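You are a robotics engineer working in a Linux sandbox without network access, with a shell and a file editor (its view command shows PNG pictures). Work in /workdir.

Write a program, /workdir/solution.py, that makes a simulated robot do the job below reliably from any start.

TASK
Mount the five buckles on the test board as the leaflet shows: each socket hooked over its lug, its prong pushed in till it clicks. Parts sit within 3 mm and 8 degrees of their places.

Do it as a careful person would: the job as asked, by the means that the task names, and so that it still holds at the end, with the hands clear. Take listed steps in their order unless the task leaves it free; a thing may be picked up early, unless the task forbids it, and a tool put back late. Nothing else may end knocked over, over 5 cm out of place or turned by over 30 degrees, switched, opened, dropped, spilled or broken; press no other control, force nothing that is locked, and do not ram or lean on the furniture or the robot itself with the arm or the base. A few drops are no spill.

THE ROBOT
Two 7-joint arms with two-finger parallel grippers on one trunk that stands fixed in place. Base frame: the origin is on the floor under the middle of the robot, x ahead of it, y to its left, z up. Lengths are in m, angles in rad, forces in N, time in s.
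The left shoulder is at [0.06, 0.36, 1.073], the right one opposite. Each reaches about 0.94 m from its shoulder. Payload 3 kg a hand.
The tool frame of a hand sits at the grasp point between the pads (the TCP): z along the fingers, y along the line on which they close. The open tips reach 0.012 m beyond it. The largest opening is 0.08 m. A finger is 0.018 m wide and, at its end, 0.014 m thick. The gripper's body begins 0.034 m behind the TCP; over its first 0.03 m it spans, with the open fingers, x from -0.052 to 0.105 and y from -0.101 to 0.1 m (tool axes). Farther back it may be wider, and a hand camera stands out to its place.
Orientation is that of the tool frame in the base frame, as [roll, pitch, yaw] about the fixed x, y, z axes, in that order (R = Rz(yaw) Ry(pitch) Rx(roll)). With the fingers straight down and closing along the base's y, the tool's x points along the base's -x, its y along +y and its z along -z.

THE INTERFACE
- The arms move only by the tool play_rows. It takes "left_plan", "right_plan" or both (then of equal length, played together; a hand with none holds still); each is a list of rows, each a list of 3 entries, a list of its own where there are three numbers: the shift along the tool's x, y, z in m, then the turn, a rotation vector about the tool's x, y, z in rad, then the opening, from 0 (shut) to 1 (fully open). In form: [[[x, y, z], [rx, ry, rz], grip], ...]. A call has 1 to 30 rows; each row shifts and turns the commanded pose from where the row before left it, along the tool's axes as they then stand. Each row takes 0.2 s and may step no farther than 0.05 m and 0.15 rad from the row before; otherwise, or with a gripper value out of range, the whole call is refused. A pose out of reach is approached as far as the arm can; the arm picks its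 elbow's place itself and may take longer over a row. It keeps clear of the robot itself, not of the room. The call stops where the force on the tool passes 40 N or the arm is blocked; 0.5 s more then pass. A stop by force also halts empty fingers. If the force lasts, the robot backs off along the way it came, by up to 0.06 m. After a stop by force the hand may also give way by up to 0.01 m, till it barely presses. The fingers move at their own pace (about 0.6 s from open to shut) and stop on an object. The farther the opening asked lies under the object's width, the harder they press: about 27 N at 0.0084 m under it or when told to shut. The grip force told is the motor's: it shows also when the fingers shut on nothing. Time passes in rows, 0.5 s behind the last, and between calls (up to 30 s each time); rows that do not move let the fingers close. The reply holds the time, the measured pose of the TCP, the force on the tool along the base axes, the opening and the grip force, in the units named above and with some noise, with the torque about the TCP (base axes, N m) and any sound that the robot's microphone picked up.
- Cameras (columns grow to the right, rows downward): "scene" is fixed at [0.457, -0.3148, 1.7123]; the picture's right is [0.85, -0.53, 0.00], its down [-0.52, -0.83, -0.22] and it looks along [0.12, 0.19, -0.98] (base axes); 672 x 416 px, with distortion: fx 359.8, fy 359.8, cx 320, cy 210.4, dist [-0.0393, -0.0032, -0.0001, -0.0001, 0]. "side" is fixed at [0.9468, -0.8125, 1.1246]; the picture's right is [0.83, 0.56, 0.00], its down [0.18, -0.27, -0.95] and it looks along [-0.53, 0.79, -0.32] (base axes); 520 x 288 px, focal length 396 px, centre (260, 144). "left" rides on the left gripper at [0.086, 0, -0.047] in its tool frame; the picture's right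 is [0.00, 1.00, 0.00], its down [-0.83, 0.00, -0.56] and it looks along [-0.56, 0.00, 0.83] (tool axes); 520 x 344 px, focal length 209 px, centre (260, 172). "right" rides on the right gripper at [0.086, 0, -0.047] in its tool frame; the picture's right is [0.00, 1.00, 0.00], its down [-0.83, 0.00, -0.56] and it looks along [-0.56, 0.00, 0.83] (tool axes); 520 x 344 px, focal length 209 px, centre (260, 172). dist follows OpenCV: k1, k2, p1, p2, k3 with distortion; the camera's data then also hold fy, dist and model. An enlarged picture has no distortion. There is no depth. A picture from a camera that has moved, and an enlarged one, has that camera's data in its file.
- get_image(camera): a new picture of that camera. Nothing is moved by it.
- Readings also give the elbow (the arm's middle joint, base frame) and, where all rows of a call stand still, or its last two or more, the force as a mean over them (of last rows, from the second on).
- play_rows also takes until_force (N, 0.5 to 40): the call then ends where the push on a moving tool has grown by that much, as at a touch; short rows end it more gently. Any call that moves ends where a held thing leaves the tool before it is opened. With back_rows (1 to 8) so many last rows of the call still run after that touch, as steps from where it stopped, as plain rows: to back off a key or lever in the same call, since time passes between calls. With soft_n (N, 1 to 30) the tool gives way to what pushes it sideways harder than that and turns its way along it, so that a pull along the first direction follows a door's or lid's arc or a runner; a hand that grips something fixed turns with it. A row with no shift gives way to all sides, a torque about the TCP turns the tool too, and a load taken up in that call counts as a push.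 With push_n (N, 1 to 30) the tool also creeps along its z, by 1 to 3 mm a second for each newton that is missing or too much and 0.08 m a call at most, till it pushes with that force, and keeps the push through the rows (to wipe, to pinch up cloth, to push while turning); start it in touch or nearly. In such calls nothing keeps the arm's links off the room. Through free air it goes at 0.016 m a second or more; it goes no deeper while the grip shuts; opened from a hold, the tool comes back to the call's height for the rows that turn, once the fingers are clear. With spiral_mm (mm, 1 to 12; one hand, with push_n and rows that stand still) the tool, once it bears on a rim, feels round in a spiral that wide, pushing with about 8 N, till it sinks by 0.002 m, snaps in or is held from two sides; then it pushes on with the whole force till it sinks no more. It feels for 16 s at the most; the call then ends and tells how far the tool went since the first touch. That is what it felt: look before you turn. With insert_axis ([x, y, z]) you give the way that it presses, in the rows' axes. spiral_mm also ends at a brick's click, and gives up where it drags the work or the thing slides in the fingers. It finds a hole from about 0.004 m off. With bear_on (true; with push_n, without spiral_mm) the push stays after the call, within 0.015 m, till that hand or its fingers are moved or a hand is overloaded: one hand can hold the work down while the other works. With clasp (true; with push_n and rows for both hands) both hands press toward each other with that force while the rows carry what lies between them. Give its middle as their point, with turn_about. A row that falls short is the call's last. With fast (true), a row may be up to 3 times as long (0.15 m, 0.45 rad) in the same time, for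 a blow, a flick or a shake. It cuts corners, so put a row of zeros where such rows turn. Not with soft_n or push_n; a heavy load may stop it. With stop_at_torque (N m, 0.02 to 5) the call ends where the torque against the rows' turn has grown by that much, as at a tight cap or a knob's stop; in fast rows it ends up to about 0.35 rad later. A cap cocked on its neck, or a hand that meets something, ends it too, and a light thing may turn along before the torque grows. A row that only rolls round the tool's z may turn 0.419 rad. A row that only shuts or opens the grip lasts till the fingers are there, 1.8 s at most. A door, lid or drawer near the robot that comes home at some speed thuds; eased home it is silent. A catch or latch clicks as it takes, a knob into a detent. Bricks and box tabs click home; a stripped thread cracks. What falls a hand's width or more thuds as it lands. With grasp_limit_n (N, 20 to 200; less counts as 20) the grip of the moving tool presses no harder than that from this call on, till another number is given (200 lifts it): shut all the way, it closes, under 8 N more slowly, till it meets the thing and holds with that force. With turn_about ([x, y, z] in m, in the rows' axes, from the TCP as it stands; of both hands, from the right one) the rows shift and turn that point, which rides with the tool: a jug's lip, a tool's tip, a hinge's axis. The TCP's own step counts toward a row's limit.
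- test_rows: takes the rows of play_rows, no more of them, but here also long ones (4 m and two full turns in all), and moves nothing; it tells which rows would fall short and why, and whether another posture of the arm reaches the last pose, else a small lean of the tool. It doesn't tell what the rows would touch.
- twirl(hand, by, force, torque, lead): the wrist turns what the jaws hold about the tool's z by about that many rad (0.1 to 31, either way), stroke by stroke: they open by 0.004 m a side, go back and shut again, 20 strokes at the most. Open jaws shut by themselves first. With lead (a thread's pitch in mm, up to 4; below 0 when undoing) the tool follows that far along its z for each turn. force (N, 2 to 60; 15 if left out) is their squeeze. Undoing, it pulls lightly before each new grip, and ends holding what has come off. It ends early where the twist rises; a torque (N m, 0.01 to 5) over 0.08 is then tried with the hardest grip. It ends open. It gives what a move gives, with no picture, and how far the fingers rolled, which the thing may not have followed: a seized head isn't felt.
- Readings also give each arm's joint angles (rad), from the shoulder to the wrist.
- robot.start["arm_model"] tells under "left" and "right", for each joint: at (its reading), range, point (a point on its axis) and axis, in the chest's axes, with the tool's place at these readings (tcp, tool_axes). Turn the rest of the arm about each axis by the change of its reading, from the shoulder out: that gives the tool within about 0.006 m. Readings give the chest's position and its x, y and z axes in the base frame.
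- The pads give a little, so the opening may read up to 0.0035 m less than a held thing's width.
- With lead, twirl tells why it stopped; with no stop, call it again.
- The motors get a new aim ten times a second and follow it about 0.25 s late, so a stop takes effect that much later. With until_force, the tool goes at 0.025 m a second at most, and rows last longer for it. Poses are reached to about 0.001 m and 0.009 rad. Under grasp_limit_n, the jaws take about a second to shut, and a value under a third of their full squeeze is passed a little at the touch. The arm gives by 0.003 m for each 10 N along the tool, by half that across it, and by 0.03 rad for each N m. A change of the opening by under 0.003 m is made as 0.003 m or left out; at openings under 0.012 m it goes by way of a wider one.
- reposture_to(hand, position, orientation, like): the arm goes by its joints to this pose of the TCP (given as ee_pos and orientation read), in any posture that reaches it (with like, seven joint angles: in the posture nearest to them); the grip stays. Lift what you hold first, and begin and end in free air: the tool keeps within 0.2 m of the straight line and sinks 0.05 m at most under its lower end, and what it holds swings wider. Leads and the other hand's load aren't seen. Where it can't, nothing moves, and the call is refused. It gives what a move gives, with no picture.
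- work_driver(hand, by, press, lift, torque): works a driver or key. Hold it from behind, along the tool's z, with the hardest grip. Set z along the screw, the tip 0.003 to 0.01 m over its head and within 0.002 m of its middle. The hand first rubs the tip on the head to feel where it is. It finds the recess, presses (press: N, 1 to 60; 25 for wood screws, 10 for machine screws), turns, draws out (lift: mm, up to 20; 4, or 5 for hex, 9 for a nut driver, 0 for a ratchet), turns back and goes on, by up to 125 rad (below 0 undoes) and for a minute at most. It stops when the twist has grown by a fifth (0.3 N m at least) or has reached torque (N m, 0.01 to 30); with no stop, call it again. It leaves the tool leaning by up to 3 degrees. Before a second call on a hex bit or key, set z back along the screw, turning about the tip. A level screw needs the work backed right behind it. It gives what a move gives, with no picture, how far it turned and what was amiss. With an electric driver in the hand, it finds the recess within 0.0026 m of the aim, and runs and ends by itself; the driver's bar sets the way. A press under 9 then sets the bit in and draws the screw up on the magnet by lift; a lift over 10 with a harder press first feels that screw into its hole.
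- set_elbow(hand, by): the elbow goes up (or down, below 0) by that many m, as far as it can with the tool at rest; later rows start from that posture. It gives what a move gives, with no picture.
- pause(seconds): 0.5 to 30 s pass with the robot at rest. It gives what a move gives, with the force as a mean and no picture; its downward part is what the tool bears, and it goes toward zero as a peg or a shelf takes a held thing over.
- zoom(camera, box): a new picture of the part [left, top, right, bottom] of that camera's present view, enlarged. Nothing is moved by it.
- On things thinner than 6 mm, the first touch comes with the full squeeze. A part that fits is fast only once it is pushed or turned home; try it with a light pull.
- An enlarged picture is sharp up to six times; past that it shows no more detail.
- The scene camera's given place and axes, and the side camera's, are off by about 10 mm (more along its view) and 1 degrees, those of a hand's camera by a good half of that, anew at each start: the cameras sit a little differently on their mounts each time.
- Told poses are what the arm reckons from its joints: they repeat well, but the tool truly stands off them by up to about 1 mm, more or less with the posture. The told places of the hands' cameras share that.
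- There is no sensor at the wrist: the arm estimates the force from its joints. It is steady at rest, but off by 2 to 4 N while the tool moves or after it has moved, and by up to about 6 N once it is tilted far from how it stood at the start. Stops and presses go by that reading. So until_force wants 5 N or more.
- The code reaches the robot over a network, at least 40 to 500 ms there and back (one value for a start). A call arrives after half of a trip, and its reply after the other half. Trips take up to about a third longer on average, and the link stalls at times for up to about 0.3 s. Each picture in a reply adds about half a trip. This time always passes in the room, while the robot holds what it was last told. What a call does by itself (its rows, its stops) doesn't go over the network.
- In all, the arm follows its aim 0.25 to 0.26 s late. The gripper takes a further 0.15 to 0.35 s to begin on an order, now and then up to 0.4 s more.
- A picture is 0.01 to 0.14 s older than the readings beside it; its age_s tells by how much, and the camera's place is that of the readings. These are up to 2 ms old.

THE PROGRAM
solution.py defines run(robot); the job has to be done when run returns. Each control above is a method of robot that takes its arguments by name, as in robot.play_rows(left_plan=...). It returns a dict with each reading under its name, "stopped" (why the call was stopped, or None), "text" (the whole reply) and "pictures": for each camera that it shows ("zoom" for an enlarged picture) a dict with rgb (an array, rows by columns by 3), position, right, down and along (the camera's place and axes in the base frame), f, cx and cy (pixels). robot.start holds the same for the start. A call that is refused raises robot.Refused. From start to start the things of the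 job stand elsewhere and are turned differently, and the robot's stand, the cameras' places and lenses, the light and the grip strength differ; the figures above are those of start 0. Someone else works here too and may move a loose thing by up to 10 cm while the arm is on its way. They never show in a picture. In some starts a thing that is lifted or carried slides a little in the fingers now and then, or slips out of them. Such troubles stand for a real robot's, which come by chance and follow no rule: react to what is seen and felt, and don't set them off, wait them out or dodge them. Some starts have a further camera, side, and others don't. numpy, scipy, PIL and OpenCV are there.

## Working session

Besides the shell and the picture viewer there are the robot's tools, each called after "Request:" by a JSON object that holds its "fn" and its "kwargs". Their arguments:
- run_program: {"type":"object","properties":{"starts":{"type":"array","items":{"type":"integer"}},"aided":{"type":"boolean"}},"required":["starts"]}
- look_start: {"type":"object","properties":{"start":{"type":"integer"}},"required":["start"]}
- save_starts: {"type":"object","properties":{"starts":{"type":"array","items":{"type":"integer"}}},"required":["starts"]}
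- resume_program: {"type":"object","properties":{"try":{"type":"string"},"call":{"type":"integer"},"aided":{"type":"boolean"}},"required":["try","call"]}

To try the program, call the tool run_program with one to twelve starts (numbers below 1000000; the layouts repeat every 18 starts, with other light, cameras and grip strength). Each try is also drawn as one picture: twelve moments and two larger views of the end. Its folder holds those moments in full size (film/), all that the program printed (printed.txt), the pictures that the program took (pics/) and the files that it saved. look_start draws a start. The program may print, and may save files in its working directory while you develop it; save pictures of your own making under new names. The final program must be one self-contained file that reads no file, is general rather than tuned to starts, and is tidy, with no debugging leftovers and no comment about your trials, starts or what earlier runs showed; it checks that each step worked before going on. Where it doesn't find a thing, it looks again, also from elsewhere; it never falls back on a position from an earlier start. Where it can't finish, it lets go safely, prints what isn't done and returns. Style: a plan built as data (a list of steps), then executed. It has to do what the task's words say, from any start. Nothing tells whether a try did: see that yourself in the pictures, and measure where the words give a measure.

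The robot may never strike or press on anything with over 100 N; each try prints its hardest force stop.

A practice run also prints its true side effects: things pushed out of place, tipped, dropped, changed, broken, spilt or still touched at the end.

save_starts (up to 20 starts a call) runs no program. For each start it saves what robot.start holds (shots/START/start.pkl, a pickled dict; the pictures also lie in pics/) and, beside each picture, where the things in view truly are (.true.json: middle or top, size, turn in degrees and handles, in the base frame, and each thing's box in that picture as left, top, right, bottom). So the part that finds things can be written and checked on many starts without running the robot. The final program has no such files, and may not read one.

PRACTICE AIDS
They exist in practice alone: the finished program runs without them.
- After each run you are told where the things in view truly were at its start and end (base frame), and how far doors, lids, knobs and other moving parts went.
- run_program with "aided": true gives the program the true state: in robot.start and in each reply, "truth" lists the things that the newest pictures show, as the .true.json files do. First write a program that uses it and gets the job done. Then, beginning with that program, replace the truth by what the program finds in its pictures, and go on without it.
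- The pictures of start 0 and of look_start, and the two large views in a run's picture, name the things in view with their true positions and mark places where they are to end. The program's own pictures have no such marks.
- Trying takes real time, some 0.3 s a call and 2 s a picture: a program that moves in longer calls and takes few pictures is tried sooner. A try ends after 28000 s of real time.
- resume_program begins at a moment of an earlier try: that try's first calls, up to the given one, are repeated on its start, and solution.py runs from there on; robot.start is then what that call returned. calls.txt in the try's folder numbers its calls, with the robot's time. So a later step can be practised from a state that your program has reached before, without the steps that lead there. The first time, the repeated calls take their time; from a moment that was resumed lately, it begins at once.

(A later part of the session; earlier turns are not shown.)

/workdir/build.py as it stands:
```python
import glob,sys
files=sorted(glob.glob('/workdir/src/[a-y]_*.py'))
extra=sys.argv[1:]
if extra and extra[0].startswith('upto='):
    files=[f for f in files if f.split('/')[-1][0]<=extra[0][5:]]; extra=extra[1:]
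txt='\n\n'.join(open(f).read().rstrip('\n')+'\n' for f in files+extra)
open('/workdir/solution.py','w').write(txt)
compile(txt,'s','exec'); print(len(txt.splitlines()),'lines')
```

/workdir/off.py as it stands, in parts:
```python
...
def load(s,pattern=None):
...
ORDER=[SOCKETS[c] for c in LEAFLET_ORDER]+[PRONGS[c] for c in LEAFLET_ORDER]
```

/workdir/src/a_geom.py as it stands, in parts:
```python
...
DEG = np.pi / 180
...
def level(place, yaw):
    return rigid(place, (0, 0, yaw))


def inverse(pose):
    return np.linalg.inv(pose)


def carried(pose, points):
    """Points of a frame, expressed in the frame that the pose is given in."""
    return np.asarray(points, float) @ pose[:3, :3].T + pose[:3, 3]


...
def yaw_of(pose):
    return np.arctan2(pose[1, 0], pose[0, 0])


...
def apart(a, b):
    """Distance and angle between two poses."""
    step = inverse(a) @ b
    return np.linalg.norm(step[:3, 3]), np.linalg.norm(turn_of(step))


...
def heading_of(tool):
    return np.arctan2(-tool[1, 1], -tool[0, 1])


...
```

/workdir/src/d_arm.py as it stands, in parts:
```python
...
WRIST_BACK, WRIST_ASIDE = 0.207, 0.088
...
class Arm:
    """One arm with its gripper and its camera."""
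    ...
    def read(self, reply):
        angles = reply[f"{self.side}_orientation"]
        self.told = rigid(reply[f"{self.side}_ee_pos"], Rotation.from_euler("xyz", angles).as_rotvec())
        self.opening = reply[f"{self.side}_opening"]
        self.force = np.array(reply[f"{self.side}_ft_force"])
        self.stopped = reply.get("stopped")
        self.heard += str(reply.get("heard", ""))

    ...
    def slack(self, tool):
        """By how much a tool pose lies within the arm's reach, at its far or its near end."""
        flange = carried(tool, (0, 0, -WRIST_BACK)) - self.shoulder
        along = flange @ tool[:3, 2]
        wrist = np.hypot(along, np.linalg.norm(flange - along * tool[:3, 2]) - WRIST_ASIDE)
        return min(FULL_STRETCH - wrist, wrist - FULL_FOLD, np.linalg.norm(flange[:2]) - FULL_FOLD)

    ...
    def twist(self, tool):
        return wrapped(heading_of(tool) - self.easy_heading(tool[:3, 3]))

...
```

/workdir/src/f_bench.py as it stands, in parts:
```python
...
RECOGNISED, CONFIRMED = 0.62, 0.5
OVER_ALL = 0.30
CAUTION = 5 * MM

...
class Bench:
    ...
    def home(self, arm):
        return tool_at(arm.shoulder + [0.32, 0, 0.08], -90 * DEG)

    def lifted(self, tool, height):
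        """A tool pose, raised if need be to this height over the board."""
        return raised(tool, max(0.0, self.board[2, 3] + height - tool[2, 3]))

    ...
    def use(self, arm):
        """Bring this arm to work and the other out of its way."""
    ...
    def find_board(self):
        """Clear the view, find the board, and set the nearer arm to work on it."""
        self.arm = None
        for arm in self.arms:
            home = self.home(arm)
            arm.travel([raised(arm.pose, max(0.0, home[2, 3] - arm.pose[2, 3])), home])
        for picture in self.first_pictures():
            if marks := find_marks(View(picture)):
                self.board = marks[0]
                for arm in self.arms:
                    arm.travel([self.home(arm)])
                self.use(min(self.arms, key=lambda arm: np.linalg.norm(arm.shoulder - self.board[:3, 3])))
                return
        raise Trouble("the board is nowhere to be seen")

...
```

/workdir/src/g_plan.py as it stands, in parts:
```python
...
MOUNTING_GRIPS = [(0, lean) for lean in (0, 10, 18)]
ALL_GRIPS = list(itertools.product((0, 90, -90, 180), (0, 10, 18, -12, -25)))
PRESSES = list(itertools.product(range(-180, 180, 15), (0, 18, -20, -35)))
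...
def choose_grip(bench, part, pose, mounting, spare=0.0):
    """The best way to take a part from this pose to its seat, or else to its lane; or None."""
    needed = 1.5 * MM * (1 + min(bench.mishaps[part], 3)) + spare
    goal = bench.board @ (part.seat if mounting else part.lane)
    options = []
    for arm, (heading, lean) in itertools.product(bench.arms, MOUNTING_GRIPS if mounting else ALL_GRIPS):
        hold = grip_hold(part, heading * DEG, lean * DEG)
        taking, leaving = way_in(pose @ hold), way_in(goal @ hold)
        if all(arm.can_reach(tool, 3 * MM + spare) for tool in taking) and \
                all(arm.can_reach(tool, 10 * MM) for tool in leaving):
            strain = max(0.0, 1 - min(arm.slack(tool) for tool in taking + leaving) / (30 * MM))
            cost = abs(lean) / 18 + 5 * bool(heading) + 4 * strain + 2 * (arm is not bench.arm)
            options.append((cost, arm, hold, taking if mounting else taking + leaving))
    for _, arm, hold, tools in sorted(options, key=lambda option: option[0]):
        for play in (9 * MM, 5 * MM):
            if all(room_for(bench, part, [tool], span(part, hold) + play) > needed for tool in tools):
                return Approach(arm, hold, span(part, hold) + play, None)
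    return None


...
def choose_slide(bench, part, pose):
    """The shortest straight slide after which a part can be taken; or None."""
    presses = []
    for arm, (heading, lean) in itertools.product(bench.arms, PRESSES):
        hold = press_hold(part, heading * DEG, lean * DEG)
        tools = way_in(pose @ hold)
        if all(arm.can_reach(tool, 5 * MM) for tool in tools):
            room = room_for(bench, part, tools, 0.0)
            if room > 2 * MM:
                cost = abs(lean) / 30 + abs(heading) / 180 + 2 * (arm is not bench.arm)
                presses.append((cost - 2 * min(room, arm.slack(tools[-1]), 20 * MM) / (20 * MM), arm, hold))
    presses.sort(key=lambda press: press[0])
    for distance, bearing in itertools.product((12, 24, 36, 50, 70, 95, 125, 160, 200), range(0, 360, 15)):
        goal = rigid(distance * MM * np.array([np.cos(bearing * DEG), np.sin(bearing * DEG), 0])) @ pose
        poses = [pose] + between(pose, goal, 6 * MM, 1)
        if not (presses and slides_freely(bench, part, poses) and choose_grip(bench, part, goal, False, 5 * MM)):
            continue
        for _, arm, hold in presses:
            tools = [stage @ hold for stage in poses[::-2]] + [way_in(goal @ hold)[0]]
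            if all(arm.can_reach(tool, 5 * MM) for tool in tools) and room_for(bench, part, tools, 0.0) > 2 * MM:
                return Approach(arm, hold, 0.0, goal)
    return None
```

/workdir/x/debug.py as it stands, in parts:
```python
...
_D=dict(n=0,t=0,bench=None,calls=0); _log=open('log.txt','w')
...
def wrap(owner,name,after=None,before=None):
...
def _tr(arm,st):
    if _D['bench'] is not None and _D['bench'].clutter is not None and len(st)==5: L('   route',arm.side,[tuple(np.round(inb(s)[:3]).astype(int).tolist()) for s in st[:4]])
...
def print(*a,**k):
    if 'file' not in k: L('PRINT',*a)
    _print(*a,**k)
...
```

```bash
cd /workdir && cat x/debug.py x/common.py off.py t7.py summ.py; ls runs | tail -30; ls runs/020_start17
```

```text
import pickle,time,traceback
np.set_printoptions(precision=3,suppress=True,linewidth=200)
def show(T): return np.r_[T[:3,3]*1e3,turn_of(T)/DEG].round(1).tolist()
_D=dict(n=0,t=0,bench=None,calls=0); _log=open('log.txt','w')
def L(*a): print('%6.1f #%d'%(_D['t'],_D['calls']),*a,file=_log,flush=True)
def dump(view,items,tag,zoom=1):
    im=cv2.resize((255*(view.rgb.clip(0,255)/255)**.75).astype(np.uint8),None,fx=zoom,fy=zoom,interpolation=cv2.INTER_CUBIC)
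    for k,(shape,pose) in enumerate(items):
        q=view.project(carried(pose,shape.points)); ok=view.shows(q)&shape.visible_from(carried(inverse(pose),view.camera[:3,3]))
        for p in q[ok]: cv2.circle(im,tuple(np.round((p+.5)*zoom-.5).astype(int).tolist()),0,[(0,255,255),(255,0,255),(255,255,255)][k%3],-1)
    _D['n']+=1; cv2.putText(im,'%d %s'%(_D['n'],tag),(5,20),0,.6,(255,255,0),2)
    cv2.imwrite('ov_%03d.jpg'%_D['n'],im[...,::-1]); return _D['n']
def inb(p): return show(inverse(_D['bench'].board)@p)
def name_of(shape): return next((p.name for p in PARTS if p.shape is shape),'buckle')
def wrap(owner,name,after=None,before=None):
    f=owner[name] if isinstance(owner,dict) else getattr(owner,name)
    def g(*a,**k):
        if before: before(*a,**k)
        t=time.time(); r=f(*a,**k); _D['dt']=time.time()-t
        if after: after(r,*a,**k)
        return r
    if isinstance(owner,dict): owner[name]=g
    else: setattr(owner,name,g)
G=globals(); _keep=[]
def keep(tag,view,shape,guess,r): 
    d=dict(view.__dict__); d['rgb']=d['rgb'].astype(np.uint8); _keep.append((tag,d,name_of(shape),guess,r.pose,r.support,_D['n']))
def _read(r,arm,reply):
    _D['t']=reply.get('time',0)
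    if reply.get('heard'): L('   HEARD',reply['heard'])
    if reply.get('stopped') and 'as much as was asked' not in reply['stopped']: L('   STOP',reply['stopped'][:200])
wrap(Arm,'read',_read)
wrap(Bench,'__init__',lambda r,b,robot:_D.update(bench=b))
wrap(Bench,'calibrate',lambda r,b:L('cal',b.arm.side,show(b.board),'fix',show(b.arm.fix),'frame',show(b.arm.frame)))
wrap(G,'calibrate',lambda r,v:L('cal support',r and round(float(r[2]),2)))
_in=[0]
def _any(r,shape,view,spot): _in[0]=0; L('  anyhow',name_of(shape),inb(r.pose),'%.2f'%r.support,'ov',dump(view,[(shape,r.pose)],name_of(shape)+' %.2f'%r.support)); keep('any',view,shape,spot,r)
wrap(G,'fit_anyhow',_any,lambda *a:_in.__setitem__(0,1))
def _ly(r,shape,view,guess,*a):
    if not _in[0]: L('  lying',name_of(shape),'moved',show(inverse(guess)@r.pose),'at',inb(r.pose),'%.2f'%r.support,'ov',dump(view,[(shape,r.pose)],name_of(shape)+' %.2f'%r.support)); keep('lying',view,shape,guess,r)
wrap(G,'fit_lying',_ly)
def _h(r,shape,view,tool,held): L('  held',name_of(shape),show(inverse(tool@held)@r.pose),'%.2f'%r.support,'ov',dump(view,[(shape,r.pose)],'held %.2f'%r.support)); keep('held',view,shape,(tool,held),r)
wrap(G,'fit_held',_h)
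def _cl(r,c,board,views,kit):
    _D['maps']=_D.get('maps',0)+1
    pickle.dump(dict(board=board,views=[dict(v.__dict__,rgb=v.rgb.astype(np.uint8)) for v in views],kit=kit,places={p.name:q for p,q in _D['bench'].places.items()}),open('map%d.pkl'%_D['maps'],'wb'))
wrap(Clutter,'__init__',_cl)
wrap(Bench,'survey',lambda r,b:L('survey missing',[p.name for p in PARTS if p not in b.places]),lambda b:L('SURVEY'))
def _ap(tag):
    def f(r,bench,part,pose,mounting=None,spare=0):
        if not spare and not _D.get('quiet'): L(' ',tag,part.name,r and (r.arm.side,'hold',show(r.hold@inverse(tool_at((0,0,0)))),'jaws %.0f'%(r.jaws*1e3),'slack %.0f'%(r.arm.slack(pose@r.hold)*1e3),r.goal is not None and show(inverse(pose)@r.goal)),'%.1fs'%_D['dt'])
    return f
wrap(G,'choose_grip',_ap('GRIP')); wrap(G,'choose_slide',_ap('SLIDE'))
wrap(Arm,'lower',lambda r,arm,t,step,force:L('   lower left %.1f'%(r*1e3),'off',((arm.pose-t)[:2,3]@_D['bench'].board[:2,:2]*1e3).round(1),'F',arm.force,bool(arm.stopped)))
wrap(Arm,'set_jaws',lambda r,arm,o:L('   jaws %.1f -> %.1f'%(o*1e3,arm.opening*1e3)))
def _fo(r,arm,poses,**k):
    if _D.get('press'): L('   press',inb(arm.pose)[:3],(arm.force@_D['bench'].board[:3,:3]).round(1))
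wrap(Arm,'follow',_fo)
wrap(G,'press_home',lambda *a:_D.update(press=0),lambda arm,*a:(_D.update(press=1),_fo(0,arm,0)))
def _tr(arm,st):
    if _D['bench'] is not None and _D['bench'].clutter is not None and len(st)==5: L('   route',arm.side,[tuple(np.round(inb(s)[:3]).astype(int).tolist()) for s in st[:4]])
wrap(Arm,'travel',None,_tr)
_ns=next_step
def next_step(b,t):
    _D['quiet']=1; s=_ns(b,t); _D['quiet']=0; L('STEP',s and (s.part.name,s.task,t[s])); return s
_print=print
def print(*a,**k):
    if 'file' not in k: L('PRINT',*a)
    _print(*a,**k)
class Counting:
    def __init__(s,r): s.r=r
    def __getattr__(s,n):
        v=getattr(s.r,n)
        if n in('start','Refused'): return v
        def f(**k):
            _D['calls']+=1; r=v(**k)
            if _D.get('gf') is None and max(r.get('right_gripper_force',0),r.get('left_gripper_force',0))>5: _D['gf']=1; L('gripforce',r.get('right_gripper_force'),r.get('left_gripper_force'))
            return r
        return f
_run=run
def run(robot):
    try: _run(Counting(robot))
    except Exception: L(traceback.format_exc()); raise
    finally: pickle.dump(_keep,open('fits.pkl','wb'))
import pickle
np.set_printoptions(precision=3,suppress=True,linewidth=200)
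def show(T): return np.r_[T[:3,3]*1e3,turn_of(T)/DEG].round(2)
_n=[0]
def dump(view,items,tag,zoom=1.5):
    im=cv2.resize((255*(view.rgb.clip(0,255)/255)**.75).astype(np.uint8),None,fx=zoom,fy=zoom,interpolation=cv2.INTER_CUBIC)
    for k,(shape,pose) in enumerate(items):
        q=view.project(carried(pose,shape.points)); ok=view.shows(q)&shape.visible_from(carried(inverse(pose),view.camera[:3,3]))
        for p in q[ok]: cv2.circle(im,tuple(np.round((p+.5)*zoom-.5).astype(int).tolist()),1,[(0,255,255),(255,0,255),(255,255,255)][k%3],-1)
    cv2.putText(im,tag,(5,20),0,.6,(255,255,0),2)
    _n[0]+=1; cv2.imwrite('ov_%03d.jpg'%_n[0],im[...,::-1])
def truth_part(T,part):
    for t in T:
        if t['name']=='buckle '+part.kind and abs(t['size'][0]-part.width)<.0015: return t
def truth_pose(T,part,z):
    t=truth_part(T,part); return level([*t['centre'][:2],z],t['yaw']*DEG)@shifted(0,-part.shape.middle[1])
def quick_cal(arm,board):
    yaw=yaw_of(board); views=[]
    for h,lean,d,sl in((0,0,.24,25),(40,-20,.22,25),(-40,-20,.22,25),(0,15,.24,45),(0,-25,.22,10)):
        arm.move(arm.viewpoint(carried(board,(0,-.01,0)),yaw+h*DEG,d,sl*DEG,lean*DEG)); arm.rest()
        views.append(arm.look())
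    board,arm.fix,sup=calibrate(views); print('cal',show(board),show(arm.fix),sup)
    return board
def resumed(robot):
    if not robot.start.get('pictures') or 'right' not in robot.start['pictures']:
        st=dict(robot.pause(seconds=.5)); st['pictures']={c:robot.get_image(camera=c)['pictures'][c] for c in('left','right')}
        st['arm_model']={'left':{'point':[[0.06, 0.36, 0.0]]},'right':{'point':[[0.06, -0.36, 0.0]]}}; st.setdefault('chest position',[0,0,1.0729])
        robot.start=st
def up(p,z): return shifted(z=z)@p
def rep(arm,tag,ref):
    print('  ',tag,'rel',show(inverse(ref)@arm.pose@inverse(tool_at((0,0,0)))),'F',carried(inverse(level((0,0,0),yaw_of(ref))),arm.force).round(1),'open',arm.opening,'stop',(arm.stopped or '')[:70])
from dev import *
def load(s,pattern=None):
    f=sorted(glob.glob(pattern or f'/workdir/runs/01[167]_start{s}/map1.pkl'))[-1]
    d=pickle.load(open(f,'rb'))
    class R: start=pickle.load(open(f'/workdir/shots/{s%18}/start.pkl','rb'))
    b=Bench(R); b.board=d['board']
    V=[view_of(dict(v,rgb=v['rgb'].astype(np.float32))) for v in d['views']]
    b.clutter=Clutter(b.board,V,d['kit']); b.kit=d['kit']
    b.places={p:d['places'][p.name] for p in PARTS if p.name in d['places']}
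    b.arm=min(b.arms,key=lambda a:np.linalg.norm(a.shoulder-b.board[:3,3]))
    return b
ORDER=[SOCKETS[c] for c in LEAFLET_ORDER]+[PRONGS[c] for c in LEAFLET_ORDER]
from off import *
def desc(a): 
    h=a.hold; return a.arm.side[0]+'%d/%d'%(round(heading_of(h)/DEG),round(np.arcsin((level((0,0,0),-heading_of(h))@h)[1,2])/DEG))
for s in range(18):
    b=load(s); out=[]; t0=time.time()
    for part in ORDER:
        o=''
        if part.kind=='prong' or not is_handy(b,part):
            a=choose_grip(b,part,b.places[part],False)
            if not a:
                a=choose_slide(b,part,b.places[part])
                if not a: out.append('[FAIL %s]'%part.name); continue
                o+='[SLIDE %s %s %.0f]'%(part.name,desc(a),apart(a.goal,b.places[part])[0]*1e3); b.places[part]=a.goal; b.arm=a.arm
                a=choose_grip(b,part,a.goal,False)
            o+=desc(a)+'>'; b.arm=a.arm; b.places[part]=b.board@part.lane
        a=choose_grip(b,part,b.places[part],True)
        o+=desc(a) if a else 'FAIL'; b.arm=a.arm if a else b.arm
        b.places[part]=b.board@part.seat; out.append(o.replace('0/0','').replace('9>','90>'))
    print(s,' '.join(out),'%.1fs'%(time.time()-t0))
import sys,glob,re,ast
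for d in sorted(sum((glob.glob(f'/workdir/runs/{a}*') for a in sys.argv[1:]),[]),key=lambda p:(p.split('_')[0],int(p.split('start')[-1]))):
    L=open(d+'/log.txt').read().splitlines(); notes=[]; sups=[]; snaps=[]; lug=[]; step=''; prev=None; gf=''
    for l in L:
        t=l[:13].split('#')[0].strip()
        if 'STEP' in l: step=l
        if 'gripforce' in l: gf=max(map(float,l.split()[-2:]))
        if 'PRINT' in l or 'STOP' in l or 'Error' in l or ('HEARD' in l and 'snap' not in l): notes.append(l[:150])
        if 'SLIDE' in l: notes.append(l[:42])
        m=re.search(r'held (\w+ \w+) (\[.*?\]) ([\d.]+) ov (\d+)',l)
        if m:
            v=ast.literal_eval(m[2]); sups.append(float(m[3]))
            if max(map(abs,v))>2.5 or float(m[3])<.6: notes.append(l[:110])
        m=re.search(r'lying (.*?) moved (\[.*?\]) at \[.*?\] ([\d.]+) ov (\d+)',l)
        if m:
            v=ast.literal_eval(m[2]); sups.append(float(m[3]))
            if max(map(abs,v))>3.5 or float(m[3])<.68: notes.append(l[:140])
        if 'press' in l:
            f=ast.literal_eval('['+re.sub(r'\s+',',',l.split('[')[-1].strip(' ]').strip())+']')
            if prev=='snap': snaps.append(round(-f[1]))
        if 'lower left' in l and 'hook' in step: lug.append(l.split('left')[1].split()[0])
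        if 'survey missing' in l and '[]' not in l: notes.append(l)
        prev='snap' if 'HEARD snap' in l else None
    print(d.split('/')[-1],'t',L[-1][:7],'grip',gf,'minsup %.2f'%min(sups or [0]),'snaps',snaps,'lower',' '.join(lug))
    for n in notes: print('    ',n)
011_start0
012_start0
013_start0
014_start0
015_start0
016_start1
016_start2
016_start3
016_start4
016_start5
016_start6
016_start7
016_start8
016_start9
017_start10
017_start11
017_start12
017_start13
017_start14
017_start15
017_start16
017_start17
018_start0
019_start0
020_start1
020_start13
020_start17
020_start3
020_start5
020_start9
calls.txt
film
film.png
fits.pkl
log.txt
map1.pkl
map10.pkl
map11.pkl
map12.pkl
map13.pkl
map14.pkl
map15.pkl
map16.pkl
map17.pkl
map18.pkl
map19.pkl
map2.pkl
map20.pkl
map21.pkl
map22.pkl
map3.pkl
map4.pkl
map5.pkl
map6.pkl
map7.pkl
map8.pkl
map9.pkl
ov_001.jpg
ov_002.jpg
ov_003.jpg
ov_004.jpg
ov_005.jpg
ov_006.jpg
ov_007.jpg
ov_008.jpg
ov_009.jpg
ov_010.jpg
ov_011.jpg
ov_012.jpg
ov_013.jpg
ov_014.jpg
ov_015.jpg
ov_016.jpg
ov_017.jpg
ov_018.jpg
ov_019.jpg
ov_020.jpg
ov_021.jpg
ov_022.jpg
ov_023.jpg
ov_024.jpg
ov_025.jpg
ov_026.jpg
ov_027.jpg
ov_028.jpg
ov_029.jpg
ov_030.jpg
ov_031.jpg
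ov_032.jpg
ov_033.jpg
ov_034.jpg
ov_035.jpg
ov_036.jpg
ov_037.jpg
ov_038.jpg
ov_039.jpg
ov_040.jpg
ov_041.jpg
ov_042.jpg
ov_043.jpg
ov_044.jpg
ov_045.jpg
ov_046.jpg
ov_047.jpg
ov_048.jpg
ov_049.jpg
ov_050.jpg
ov_051.jpg
ov_052.jpg
ov_053.jpg
ov_054.jpg
ov_055.jpg
ov_056.jpg
ov_057.jpg
ov_058.jpg
ov_059.jpg
ov_060.jpg
ov_061.jpg
ov_062.jpg
ov_063.jpg
ov_064.jpg
ov_065.jpg
ov_066.jpg
ov_067.jpg
ov_068.jpg
ov_069.jpg
ov_070.jpg
ov_071.jpg
ov_072.jpg
ov_073.jpg
ov_074.jpg
ov_075.jpg
ov_076.jpg
ov_077.jpg
ov_078.jpg
ov_079.jpg
ov_080.jpg
ov_081.jpg
ov_082.jpg
ov_083.jpg
ov_084.jpg
ov_085.jpg
ov_086.jpg
ov_087.jpg
ov_088.jpg
ov_089.jpg
ov_090.jpg
ov_091.jpg
ov_092.jpg
ov_093.jpg
ov_094.jpg
ov_095.jpg
ov_096.jpg
ov_097.jpg
ov_098.jpg
ov_099.jpg
ov_100.jpg
ov_101.jpg
ov_102.jpg
ov_103.jpg
ov_104.jpg
ov_105.jpg
ov_106.jpg
ov_107.jpg
ov_108.jpg
ov_109.jpg
ov_110.jpg
ov_111.jpg
ov_112.jpg
ov_113.jpg
ov_114.jpg
ov_115.jpg
ov_116.jpg
ov_117.jpg
ov_118.jpg
ov_119.jpg
ov_120.jpg
ov_121.jpg
ov_122.jpg
ov_123.jpg
ov_124.jpg
ov_125.jpg
ov_126.jpg
ov_127.jpg
ov_128.jpg
ov_129.jpg
ov_130.jpg
ov_131.jpg
ov_132.jpg
ov_133.jpg
ov_134.jpg
ov_135.jpg
ov_136.jpg
ov_137.jpg
ov_138.jpg
ov_139.jpg
ov_140.jpg
ov_141.jpg
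ov_142.jpg
ov_143.jpg
ov_144.jpg
ov_145.jpg
ov_146.jpg
ov_147.jpg
ov_148.jpg
ov_149.jpg
ov_150.jpg
ov_151.jpg
ov_152.jpg
ov_153.jpg
ov_154.jpg
ov_155.jpg
ov_156.jpg
ov_157.jpg
ov_158.jpg
ov_159.jpg
ov_160.jpg
ov_161.jpg
ov_162.jpg
ov_163.jpg
ov_164.jpg
ov_165.jpg
ov_166.jpg
ov_167.jpg
ov_168.jpg
ov_169.jpg
ov_170.jpg
ov_171.jpg
ov_172.jpg
ov_173.jpg
ov_174.jpg
ov_175.jpg
ov_176.jpg
ov_177.jpg
ov_178.jpg
ov_179.jpg
ov_180.jpg
ov_181.jpg
ov_182.jpg
ov_183.jpg
ov_184.jpg
ov_185.jpg
ov_186.jpg
ov_187.jpg
ov_188.jpg
ov_189.jpg
ov_190.jpg
ov_191.jpg
ov_192.jpg
ov_193.jpg
ov_194.jpg
ov_195.jpg
ov_196.jpg
ov_197.jpg
ov_198.jpg
ov_199.jpg
ov_200.jpg
ov_201.jpg
ov_202.jpg
ov_203.jpg
ov_204.jpg
ov_205.jpg
ov_206.jpg
ov_207.jpg
ov_208.jpg
ov_209.jpg
ov_210.jpg
ov_211.jpg
ov_212.jpg
ov_213.jpg
ov_214.jpg
ov_215.jpg
ov_216.jpg
ov_217.jpg
ov_218.jpg
ov_219.jpg
ov_220.jpg
ov_221.jpg
ov_222.jpg
ov_223.jpg
ov_224.jpg
ov_225.jpg
ov_226.jpg
ov_227.jpg
ov_228.jpg
ov_229.jpg
ov_230.jpg
ov_231.jpg
ov_232.jpg
ov_233.jpg
ov_234.jpg
ov_235.jpg
ov_236.jpg
ov_237.jpg
ov_238.jpg
ov_239.jpg
ov_240.jpg
ov_241.jpg
ov_242.jpg
ov_243.jpg
ov_244.jpg
ov_245.jpg
ov_246.jpg
ov_247.jpg
ov_248.jpg
ov_249.jpg
ov_250.jpg
ov_251.jpg
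ov_252.jpg
ov_253.jpg
ov_254.jpg
ov_255.jpg
ov_256.jpg
ov_257.jpg
ov_258.jpg
ov_259.jpg
ov_260.jpg
ov_261.jpg
ov_262.jpg
ov_263.jpg
ov_264.jpg
ov_265.jpg
ov_266.jpg
ov_267.jpg
ov_268.jpg
ov_269.jpg
ov_270.jpg
ov_271.jpg
ov_272.jpg
ov_273.jpg
ov_274.jpg
ov_275.jpg
ov_276.jpg
ov_277.jpg
ov_278.jpg
ov_279.jpg
ov_280.jpg
ov_281.jpg
ov_282.jpg
ov_283.jpg
ov_284.jpg
ov_285.jpg
ov_286.jpg
ov_287.jpg
ov_288.jpg
ov_289.jpg
ov_290.jpg
ov_291.jpg
ov_292.jpg
ov_293.jpg
ov_294.jpg
ov_295.jpg
ov_296.jpg
ov_297.jpg
ov_298.jpg
ov_299.jpg
ov_300.jpg
ov_301.jpg
ov_302.jpg
ov_303.jpg
ov_304.jpg
ov_305.jpg
ov_306.jpg
ov_307.jpg
ov_308.jpg
ov_309.jpg
ov_310.jpg
ov_311.jpg
ov_312.jpg
ov_313.jpg
ov_314.jpg
ov_315.jpg
ov_316.jpg
ov_317.jpg
ov_318.jpg
ov_319.jpg
ov_320.jpg
ov_321.jpg
ov_322.jpg
ov_323.jpg
ov_324.jpg
ov_325.jpg
ov_326.jpg
ov_327.jpg
ov_328.jpg
ov_329.jpg
ov_330.jpg
ov_331.jpg
ov_332.jpg
ov_333.jpg
ov_334.jpg
ov_335.jpg
ov_336.jpg
ov_337.jpg
ov_338.jpg
ov_339.jpg
ov_340.jpg
ov_341.jpg
ov_342.jpg
ov_343.jpg
ov_344.jpg
ov_345.jpg
ov_346.jpg
ov_347.jpg
ov_348.jpg
ov_349.jpg
ov_350.jpg
ov_351.jpg
ov_352.jpg
ov_353.jpg
ov_354.jpg
ov_355.jpg
ov_356.jpg
ov_357.jpg
ov_358.jpg
ov_359.jpg
ov_360.jpg
ov_361.jpg
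ov_362.jpg
ov_363.jpg
ov_364.jpg
ov_365.jpg
ov_366.jpg
ov_367.jpg
ov_368.jpg
ov_369.jpg
ov_370.jpg
ov_371.jpg
ov_372.jpg
ov_373.jpg
ov_374.jpg
ov_375.jpg
ov_376.jpg
ov_377.jpg
ov_378.jpg
ov_379.jpg
ov_380.jpg
ov_381.jpg
ov_382.jpg
ov_383.jpg
pics
printed.txt
solution.py
```

```bash
cd /workdir && head -c 1500 runs/020_start17/calls.txt; echo; grep -n "PRINT\|STOP" runs/020_start17/log.txt | head -20 | cut -c1-260; python3 -c "
import pickle,numpy as np
np.set_printoptions(precision=3,suppress=True)
s=pickle.load(open('shots/17/start.pkl','rb'))
print([k for k in s])
for side in ('left','right'):
    print(side)
    for k,v in s['arm_model'][side].items(): print(' ',k,np.array(v).round(3).tolist())
"
```

```text
1 3.7 s play_rows
2 8.7 s play_rows
3 10.0 s play_rows
4 11.2 s play_rows
5 15.0 s play_rows
6 16.3 s pause
7 16.6 s get_image
8 18.4 s play_rows
9 19.7 s pause
10 20.0 s get_image
11 21.7 s play_rows
12 23.0 s pause
13 23.3 s get_image
14 25.1 s play_rows
15 26.4 s pause
16 26.7 s get_image
17 29.1 s play_rows
18 30.4 s pause
19 30.7 s get_image
20 34.6 s play_rows
21 36.0 s pause
22 36.3 s get_image
23 36.8 s zoom
24 38.0 s zoom
25 38.9 s zoom
26 40.2 s zoom
27 41.1 s zoom
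28 42.4 s zoom
29 43.3 s zoom
30 44.8 s zoom
31 45.8 s zoom
32 47.1 s zoom
33 48.5 s zoom
34 51.5 s play_rows
35 52.8 s pause
36 53.2 s get_image
37 56.4 s play_rows
38 57.7 s pause
39 58.0 s get_image
40 61.0 s play_rows
41 62.3 s pause
42 62.6 s get_image
43 65.7 s play_rows
44 67.0 s pause
45 67.2 s get_image
46 70.2 s play_rows
47 71.5 s pause
48 71.8 s get_image
49 76.2 s play_rows
50 82.7 s play_rows
51 88.1 s play_rows
52 91.2 s play_rows
53 92.5 s pause
54 92.8 s get_image
55 93.2 s zoom
56 94.4 s zoom
57 95.3 s zoom
58 96.6 s zoom
59 97.5 s zoom
60 98.8 s zoom
61 99.7 s zoom
62 101.0 s zoom
63 102.0 s zoom
64 103.2 s zoom
65 104.6 s zoom
66 107.6 s play_rows
67 108.9 s pause
68 109.3 s get_image
69 112.5 s play_rows
70 113.8 s pause
71 114.1 s get_image
72 117.1 s play_rows
73 118.4 s pause
74 118.7 s get_image
75 121.7 s play_rows
76 123.0 s pause
77 123.3 s get_image
78 126.1 s play_rows
79 127.4 s pause
80 127.7 s get_image
81 132.1 s play_rows
82 137.4 s play_rows
83 142.9 s play_rows
84 145.
25:  82.7 #50 PRINT green socket, lay it where the jaws have room: the right arm fell short
48: 137.4 #82 PRINT green socket, lay it where the jaws have room: the right arm fell short
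71: 192.7 #114 PRINT green socket, lay it where the jaws have room: the right arm fell short
94: 247.1 #146 PRINT green socket, lay it where the jaws have room: the right arm fell short
117: 301.3 #178 PRINT green socket, lay it where the jaws have room: the right arm fell short
140: 356.0 #210 PRINT yellow socket, hook it over its lug: the right arm fell short
163: 410.9 #242 PRINT yellow socket, hook it over its lug: the right arm fell short
186: 465.6 #274 PRINT yellow socket, hook it over its lug: the right arm fell short
209: 520.7 #306 PRINT yellow socket, hook it over its lug: the right arm fell short
232: 575.5 #338 PRINT yellow socket, hook it over its lug: the right arm fell short
255: 630.8 #370 PRINT red socket, hook it over its lug: the right arm fell short
278: 685.4 #402 PRINT red socket, hook it over its lug: the right arm fell short
301: 740.5 #434 PRINT red socket, hook it over its lug: the right arm fell short
324: 795.4 #466 PRINT red socket, hook it over its lug: the right arm fell short
347: 849.2 #498 PRINT red socket, hook it over its lug: the right arm fell short
394: 982.7 #567 PRINT blue socket, lay it where the jaws have room: the right arm fell short
414:1036.9 #598 PRINT blue socket, lay it where the jaws have room: the right arm fell short
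434:1091.2 #629 PRINT blue socket, lay it where the jaws have room: the right arm fell short
454:1143.5 #659    STOP stopped in row 16 (left hand): the arm was blocked (forearm on something outside); the commanded pose is now the measured one
455:1143.5 #659 PRINT blue socket, lay it where the jaws have room: the left arm was stopped on its way
['stopped', 'text', 'time', 'left_ee_pos', 'left_orientation', 'left_ft_force', 'left_moment', 'left_opening', 'left_gripper_force', 'left_joint angles', 'left_elbow', 'right_ee_pos', 'right_orientation', 'right_ft_force', 'right_moment', 'right_opening', 'right_gripper_force', 'right_joint angles', 'right_elbow', 'chest position', 'chest axes', 'pictures', 'arm_model']
left
  at [-0.554, -0.406, 0.043, 2.709, 0.022, 0.84, -0.531]
  range [[-2.862, 2.862], [-1.728, 1.728], [-2.862, 2.862], [0.105, 3.037], [-2.862, 2.862], [-0.576, 3.124], [-3.648, 2.077]]
  point [[0.06, 0.36, 0.0], [0.06, 0.36, 0.0], [-0.046, 0.294, 0.29], [0.02, 0.331, 0.323], [0.315, 0.502, 0.128], [0.315, 0.502, 0.128], [0.391, 0.546, 0.021]]
  axis [[0.0, 0.0, -1.0], [-0.526, 0.85, 0.0], [0.336, 0.208, -0.918], [-0.492, 0.87, 0.017], [-0.642, -0.376, 0.668], [-0.505, 0.863, 0.001], [0.001, -0.0, 1.0]]Traceback (most recent call last):
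  File "<string>", line 8, in <module>
    for k,v in s['arm_model'][side].items(): print(' ',k,np.array(v).round(3).tolist())
                                                         ~~~~~~~~~~~~~~~~~^^^
numpy._core._exceptions._UFuncOutputCastingError: Cannot cast ufunc 'multiply' output from dtype('float64') to dtype('bool') with casting rule 'same_kind'
```

```bash
cd /workdir && python3 - <<'E'
import json,glob,numpy as np,pickle
for s in range(18):
    names={}
    for f in glob.glob(f'shots/{s}/pics/*.true.json')+glob.glob(f'shots/{s}/*.true.json'):
        d=json.load(open(f))
        L=d if isinstance(d,list) else d.get('things',d)
        for t in L:
            if 'buckle' in t['name']: continue
            c=t.get('centre') or t.get('top') or t.get('middle')
            names[t['name']]=np.round(c,2).tolist()+([round(t.get('yaw',0))] if 'board' in t['name'] else [])
    st=pickle.load(open(f'shots/{s}/start.pkl','rb'))
    print(s,'chest',np.round(st['chest position'],3).tolist(),names)
E
```

```text
0 chest [-0.0, 0.0, 1.073] {'leaflet': [0.78, 0.08, 0.85], 'door lever': [0.54, 0.55, 1.02], 'test board': [0.58, -0.08, 0.74, -45], 'bearing block': [0.76, -0.38, 0.74]}
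1 chest [0.0, -0.0, 1.073] {'bearing block': [0.87, -0.35, 0.74], 'leaflet': [0.85, 0.12, 0.85], 'tumbler barrel': [0.91, -0.27, 0.77]}
2 chest [0.0, 0.0, 1.073] {'leaflet': [0.75, 0.04, 0.85], 'test board': [0.58, -0.15, 0.74, -45], 'bearing block': [0.75, -0.54, 0.74], 'door lever': [0.54, 0.48, 1.02]}
3 chest [-0.0, 0.0, 1.073] {'leaflet': [0.74, 0.16, 0.85], 'test board': [0.62, -0.04, 0.74, -45], 'bearing block': [0.79, -0.44, 0.74], 'light switch rocker': [0.8, 0.31, 1.19]}
4 chest [0.0, -0.0, 1.073] {'leaflet': [0.81, 0.2, 0.85], 'bearing block': [0.87, -0.35, 0.74], 'test board': [0.65, -0.01, 0.74, -45]}
5 chest [0.0, 0.0, 1.073] {'bearing block': [0.8, -0.42, 0.74], 'leaflet': [0.74, 0.09, 0.85], 'test board': [0.58, -0.08, 0.74, -45]}
6 chest [-0.0, -0.0, 1.073] {'leaflet': [0.75, 0.05, 0.85], 'test board': [0.58, -0.15, 0.74, -45], 'bearing block': [0.75, -0.54, 0.74], 'tumbler barrel': [0.84, -0.41, 0.77]}
7 chest [0.0, 0.0, 1.073] {'light switch rocker': [0.8, 0.31, 1.19], 'leaflet': [0.74, 0.15, 0.85], 'bearing block': [0.79, -0.44, 0.74], 'test board': [0.62, -0.04, 0.74, -45]}
8 chest [-0.0, -0.0, 1.073] {'light switch rocker': [0.77, 0.27, 1.19], 'bearing block': [0.8, -0.42, 0.74], 'leaflet': [0.75, 0.11, 0.85]}
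9 chest [-0.0, 0.0, 1.073] {'test board': [0.72, -0.01, 0.74, -45], 'door lever': [0.68, 0.62, 1.02]}
10 chest [0.0, -0.0, 1.073] {'test board': [0.65, -0.01, 0.74, -45], 'bearing block': [0.82, -0.4, 0.74], 'leaflet': [0.87, 0.15, 0.85], 'tumbler barrel': [0.91, -0.27, 0.77]}
11 chest [0.0, 0.0, 1.073] {'leaflet': [0.8, 0.13, 0.85], 'bearing block': [0.83, -0.39, 0.74], 'test board': [0.62, -0.04, 0.74, -45]}
12 chest [0.0, -0.0, 1.073] {'light switch rocker': [0.8, 0.24, 1.19], 'door lever': [0.57, 0.52, 1.02], 'leaflet': [0.77, 0.08, 0.85], 'test board': [0.62, -0.11, 0.74, -45], 'bearing block': [0.79, -0.42, 0.74]}
13 chest [-0.0, 0.0, 1.073] {'leaflet': [0.77, 0.11, 0.85], 'door lever': [0.61, 0.55, 1.02], 'test board': [0.65, -0.08, 0.74, -45], 'bearing block': [0.83, -0.38, 0.74]}
14 chest [-0.0, 0.0, 1.073] {'test board': [0.65, -0.15, 0.74, -45], 'door lever': [0.61, 0.48, 1.02], 'bearing block': [0.83, -0.45, 0.74], 'leaflet': [0.9, -0.05, 0.85]}
15 chest [0.0, -0.0, 1.073] {'test board': [0.58, -0.08, 0.74, -45], 'light switch rocker': [0.77, 0.27, 1.19], 'leaflet': [0.8, 0.04, 0.85], 'door lever': [0.54, 0.55, 1.02], 'bearing block': [0.76, -0.38, 0.74]}
16 chest [0.0, -0.0, 1.073] {'leaflet': [0.72, 0.12, 0.85], 'door lever': [0.54, 0.55, 1.02], 'test board': [0.58, -0.08, 0.74, -45], 'bearing block': [0.76, -0.38, 0.74]}
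17 chest [0.0, -0.0, 1.073] {'light switch rocker': [0.4, 0.68, 1.19], 'leaflet': [0.56, 0.56, 0.85], 'test board': [0.52, 0.3, 0.74, 0], 'door lever': [0.04, 0.72, 1.02]}
```

```bash
cd /workdir && python3 t7.py; python3 - <<'E'
from off import *
b=load(17)
for p in ORDER:
    q=b.places[p]; print(p.name,np.round(q[:3,3],3),round(yaw_of(q)/DEG))
b.arms=b.arms[:1]
def desc(a): 
    h=a.hold; return a.arm.side[0]+'%d/%d'%(round(heading_of(h)/DEG),round(np.arcsin((level((0,0,0),-heading_of(h))@h)[1,2])/DEG))
for part in ORDER:
    a=choose_grip(b,part,b.places[part],True); c=choose_grip(b,part,b.places[part],False)
    print(part.name,a and desc(a),c and desc(c), [round(b.arm.twist(t@c.hold)/DEG) for t in (b.places[part],b.board@part.lane,b.board@part.seat)] if c else '', c and round(b.arm.slack(b.places[part]@c.hold),3))
    b.places[part]=b.board@part.seat
E
```

```text
0 r-90>r r r r r r>r r90>r r>r r>r r>r 0.1s
1 l-90>l l r r r r-90>r r>r r>r r-90>r [SLIDE blue prong r105/-35 12]r0/10>r 0.2s
2 r r r r r r>r r>r r>r r-90>r r>r 0.1s
3 r r r r r r-90>r r>r r>r r-90>r [SLIDE blue prong r45/18 36]r0/10>r 0.5s
4 r r r r r r>r r>r r>r r-90/10>r r0/18>r 0.1s
5 r0/10 r90>r r r r r18>r r>r r>r r>r r0/10>r 0.1s
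6 r r r r r r>r r>r r>r r0/-12>r r>r 0.1s
7 r0/18 r r r r r>r r>r r>r r-90>r r-90/10>r 0.1s
8 r-90/18>r r r r r r-90>r r>r r>r r-90>r r0/10>r 0.1s
9 l l l r0/18 r0/18 r>r r>r r>r [SLIDE black prong r120/-35 50]r0/18>r0/10 [SLIDE blue prong r150/-35 50]r0/18>r 0.8s
10 l-90>l l l r r r>r r>r r>r r-90>r [SLIDE blue prong r120/-35 24]r0/18>r 0.2s
11 r r r r r r>r r>r r>r r-90>r r>r 0.1s
12 [SLIDE green socket r0/18 12]r0/18>r r r r r r>r r>r r>r r-90>r r>r 0.4s
13 [SLIDE green socket r-15/18 24]r90/-25>r r r r r r-90>r r>r r>r r>r r0/18>r 0.9s
14 r r r r r r>r r>r r>r r-90>r r0/10>r 0.1s
15 r r r r r r-90>r r>r r>r r>r r>r 0.1s
16 r r r r r r0/18>r r>r r>r r0/18>r r90/10>r 0.1s
17 r0/10>l r0/18 r0/10 l90/18>l r0/18>l l-90>l r>r0/10 l>l0/10 l-90>l l-90>l 0.1s
green socket [0.291 0.329 0.72 ] -7
yellow socket [0.37  0.149 0.72 ] 8
red socket [0.281 0.126 0.72 ] 23
black socket [0.301 0.259 0.72 ] -1
blue socket [0.48 0.12 0.72] 19
green prong [0.771 0.158 0.72 ] -3
yellow prong [0.575 0.143 0.72 ] 14
red prong [0.721 0.174 0.72 ] -2
black prong [0.754 0.253 0.72 ] -17
blue prong [0.783 0.369 0.72 ] -16
green socket None l-90/-25 [42, 56, 47] 0.048
yellow socket None l90/0 [-95, -122, -133] 0.084
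red socket None l-90/-12 [113, 59, 47] 0.049
black socket None l90/18 [-119, -126, -133] 0.04
blue socket None l90/0 [-88, -125, -133] 0.181
green prong None l-90/0 [57, 56, 49] 0.056
yellow prong None l90/0 [-99, -124, -130] 0.231
red prong l0/10 l0/0 [150, 149, 142] 0.104
black prong None l-90/0 [36, 55, 49] 0.092
blue prong None l-90/0 [28, 55, 49] 0.071
```

View /workdir/shots/17/pics/000_scene.png

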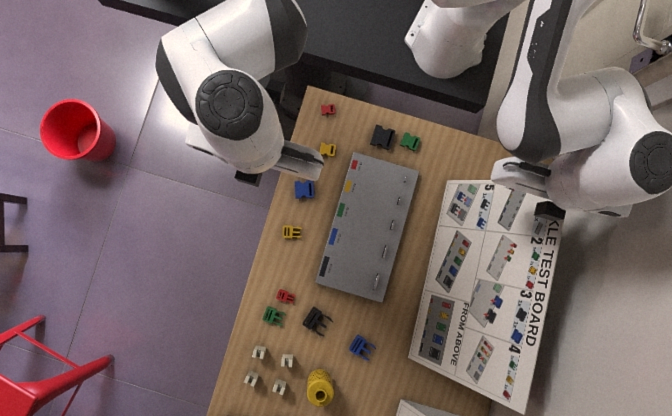

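```bash
cd /workdir && sed 's/b=load(s); out=\[\]/b=load(s); b.arms=[b.arm]; out=[]/' t7.py > t7b.py && python3 t7b.py; python3 - <<'E'
from off import *
for s in (1,9,10):
    b=load(s); print(s,np.round(b.board[:3,3],3),[ (p.name,np.round(b.places[p][:2,3],2).tolist(),round(yaw_of(inverse(b.board)@b.places[p])/DEG)) for p in ORDER[:5]])
E
```

```text
0 r-90>r r r r r r>r r90>r r>r r>r r>r 0.1s
1 [SLIDE green socket r-15/18 24]r0/18>r r r r r r-90>r r>r r>r r-90>r [SLIDE blue prong r105/-35 12]r0/10>r 0.3s
2 r r r r r r>r r>r r>r r-90>r r>r 0.1s
3 r r r r r r-90>r r>r r>r r-90>r [SLIDE blue prong r45/18 36]r0/10>r 0.4s
4 r r r r r r>r r>r r>r r-90/10>r r0/18>r 0.0s
5 r0/10 r90>r r r r r18>r r>r r>r r>r r0/10>r 0.1s
6 r r r r r r>r r>r r>r r0/-12>r r>r 0.1s
7 r0/18 r r r r r>r r>r r>r r-90>r r-90/10>r 0.1s
8 r-90/18>r r r r r r-90>r r>r r>r r-90>r r0/10>r 0.1s
9 [SLIDE green socket r-165/-35 12]r180/-25>r0/10 r0/10 r r0/18 r0/18 r>r r>r r>r [SLIDE black prong r120/-35 50]r0/18>r0/10 [SLIDE blue prong r150/-35 50]r0/18>r 0.7s
10 r-90/18>r r r r r r>r r>r r>r r-90>r [SLIDE blue prong r120/-35 24]r0/18>r 0.2s
11 r r r r r r>r r>r r>r r-90>r r>r 0.1s
12 [SLIDE green socket r0/18 12]r0/18>r r r r r r>r r>r r>r r-90>r r>r 0.2s
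13 [SLIDE green socket r-15/18 24]r90/-25>r r r r r r-90>r r>r r>r r>r r0/18>r 0.5s
14 r r r r r r>r r>r r>r r-90>r r0/10>r 0.0s
15 r r r r r r-90>r r>r r>r r>r r>r 0.1s
16 r r r r r r0/18>r r>r r>r r0/18>r r90/10>r 0.1s
17 l-90/-25>l l90>l l-90/-12>l0/18 l90/18>l l90>l l-90>l l90>l l>l0/10 l-90>l l-90>l 0.1s
1 [ 0.65  -0.007  0.736] [('green socket', [0.58, 0.26], -15), ('yellow socket', [0.42, -0.08], -11), ('red socket', [0.37, -0.01], 42), ('black socket', [0.44, 0.09], 21), ('blue socket', [0.51, -0.1], -18)]
9 [ 0.721 -0.008  0.736] [('green socket', [0.65, 0.24], -21), ('yellow socket', [0.49, -0.02], -10), ('red socket', [0.43, -0.0], 15), ('black socket', [0.51, 0.12], 9), ('blue socket', [0.54, -0.11], -4)]
10 [ 0.65  -0.008  0.735] [('green socket', [0.59, 0.24], 40), ('yellow socket', [0.4, -0.05], 1), ('red socket', [0.39, 0.08], 10), ('black socket', [0.46, 0.11], 2), ('blue socket', [0.49, -0.11], 11)]
```

```bash
cd /workdir && python3 - <<'E'
import re
p='src/f_bench.py'; s=open(p).read()
s=s.replace('''    def lifted(self, tool, height):''','''    def crew(self):
        """The arm nearer to the board, and the other one too if it can work there past the first one's home."""
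        near, far = sorted(self.arms, key=lambda arm: np.linalg.norm(arm.shoulder - self.board[:3, 3]))
        return [near, far] if np.linalg.norm((self.home(near) - self.board)[:2, 3]) > ROOM_FOR_TWO else [near]

    def lifted(self, tool, height):''')
s=s.replace('self.use(min(self.arms, key=lambda arm: np.linalg.norm(arm.shoulder - self.board[:3, 3])))','self.use(self.crew()[0])')
s=s.replace('OVER_ALL = 0.30\n','OVER_ALL, ROOM_FOR_TWO = 0.30, 0.42\n')
open(p,'w').write(s)
p='src/g_plan.py'; s=open(p).read()
s=s.replace('''    for arm, (heading, lean) in itertools.product(bench.arms, MOUNTING_GRIPS if mounting else ALL_GRIPS):''','''    for (rank, arm), (heading, lean) in itertools.product(enumerate(bench.crew()), MOUNTING_GRIPS if mounting else ALL_GRIPS):''')
s=s.replace("4 * strain + 2 * (arm is not bench.arm)","4 * strain + 4 * rank")
s=s.replace("for arm, (heading, lean) in itertools.product(bench.arms, PRESSES):","for (rank, arm), (heading, lean) in itertools.product(enumerate(bench.crew()), PRESSES):")
s=s.replace("abs(heading) / 180 + 2 * (arm is not bench.arm)","abs(heading) / 180 + 4 * rank")
open(p,'w').write(s)
p='x/debug.py'; s=open(p).read()
s=s.replace('''    _D['t']=reply.get('time',0)
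''','''    _D['t']=reply.get('time',0); arm.q=np.array(reply[arm.side+'_joint angles']); arm.elb=np.array(reply[arm.side+'_elbow'])
''')
s=s.replace('''wrap(Arm,'travel',None,_tr)''','''def swivel(arm):
    w=carried(arm.told,(0,0,-WRIST_BACK))-arm.shoulder; n=np.cross([0,0,1],w); n/=np.linalg.norm(n); return (arm.elb-arm.shoulder)@n
def _tr2(r,arm,st): L('      Q',arm.side[0],arm.q,'elbow',arm.elb,'aside %.3f'%swivel(arm),'twist %.0f'%(arm.twist(arm.pose)/DEG),'slack %.3f'%arm.slack(arm.pose),'err %.1f %.1f'%(apart(arm.pose,st[-1])[0]*1e3,apart(arm.pose,st[-1])[1]/DEG))
_travel=Arm.travel
def _travel2(arm,st):
    _tr(arm,st)
    try: _travel(arm,st)
    finally: _tr2(0,arm,st)
Arm.travel=_travel2''')
open(p,'w').write(s)
E
python3 t7.py && python3 build.py x/debug.py
```

```text
0 r-90>r r r r r r>r r90>r r>r r>r r>r 0.1s
1 l-90>r r r r r r-90>r r>r r>r r-90>r [SLIDE blue prong r105/-35 12]r0/10>r 0.2s
2 r r r r r r>r r>r r>r r-90>r r>r 0.1s
3 r r r r r r-90>r r>r r>r r-90>r [SLIDE blue prong r45/18 36]r0/10>r 0.4s
4 r r r r r r>r r>r r>r r-90/10>r r0/18>r 0.1s
5 r0/10 r90>r r r r r18>r r>r r>r r>r r0/10>r 0.1s
6 r r r r r r>r r>r r>r r0/-12>r r>r 0.1s
7 r0/18 r r r r r>r r>r r>r r-90>r r-90/10>r 0.1s
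8 r-90/18>r r r r r r-90>r r>r r>r r-90>r r0/10>r 0.1s
9 l r0/10 r r0/18 r0/18 r>r r>r r>r [SLIDE black prong r120/-35 50]r0/18>r0/10 [SLIDE blue prong r150/-35 50]r0/18>r 0.9s
10 r-90/18>r r r r r r>r r>r r>r r-90>r [SLIDE blue prong r120/-35 24]r0/18>r 0.2s
11 r r r r r r>r r>r r>r r-90>r r>r 0.1s
12 [SLIDE green socket r0/18 12]r0/18>r r r r r r>r r>r r>r r-90>r r>r 0.2s
13 [SLIDE green socket r-15/18 24]r90/-25>r r r r r r-90>r r>r r>r r>r r0/18>r 0.5s
14 r r r r r r>r r>r r>r r-90>r r0/10>r 0.1s
15 r r r r r r-90>r r>r r>r r>r r>r 0.1s
16 r r r r r r0/18>r r>r r>r r0/18>r r90/10>r 0.1s
17 l-90/-25>l l90>l l-90/-12>l0/18 l90/18>l l90>l l-90>l l90>l l>l0/10 l-90>l l-90>l 0.1s
1562 lines
```

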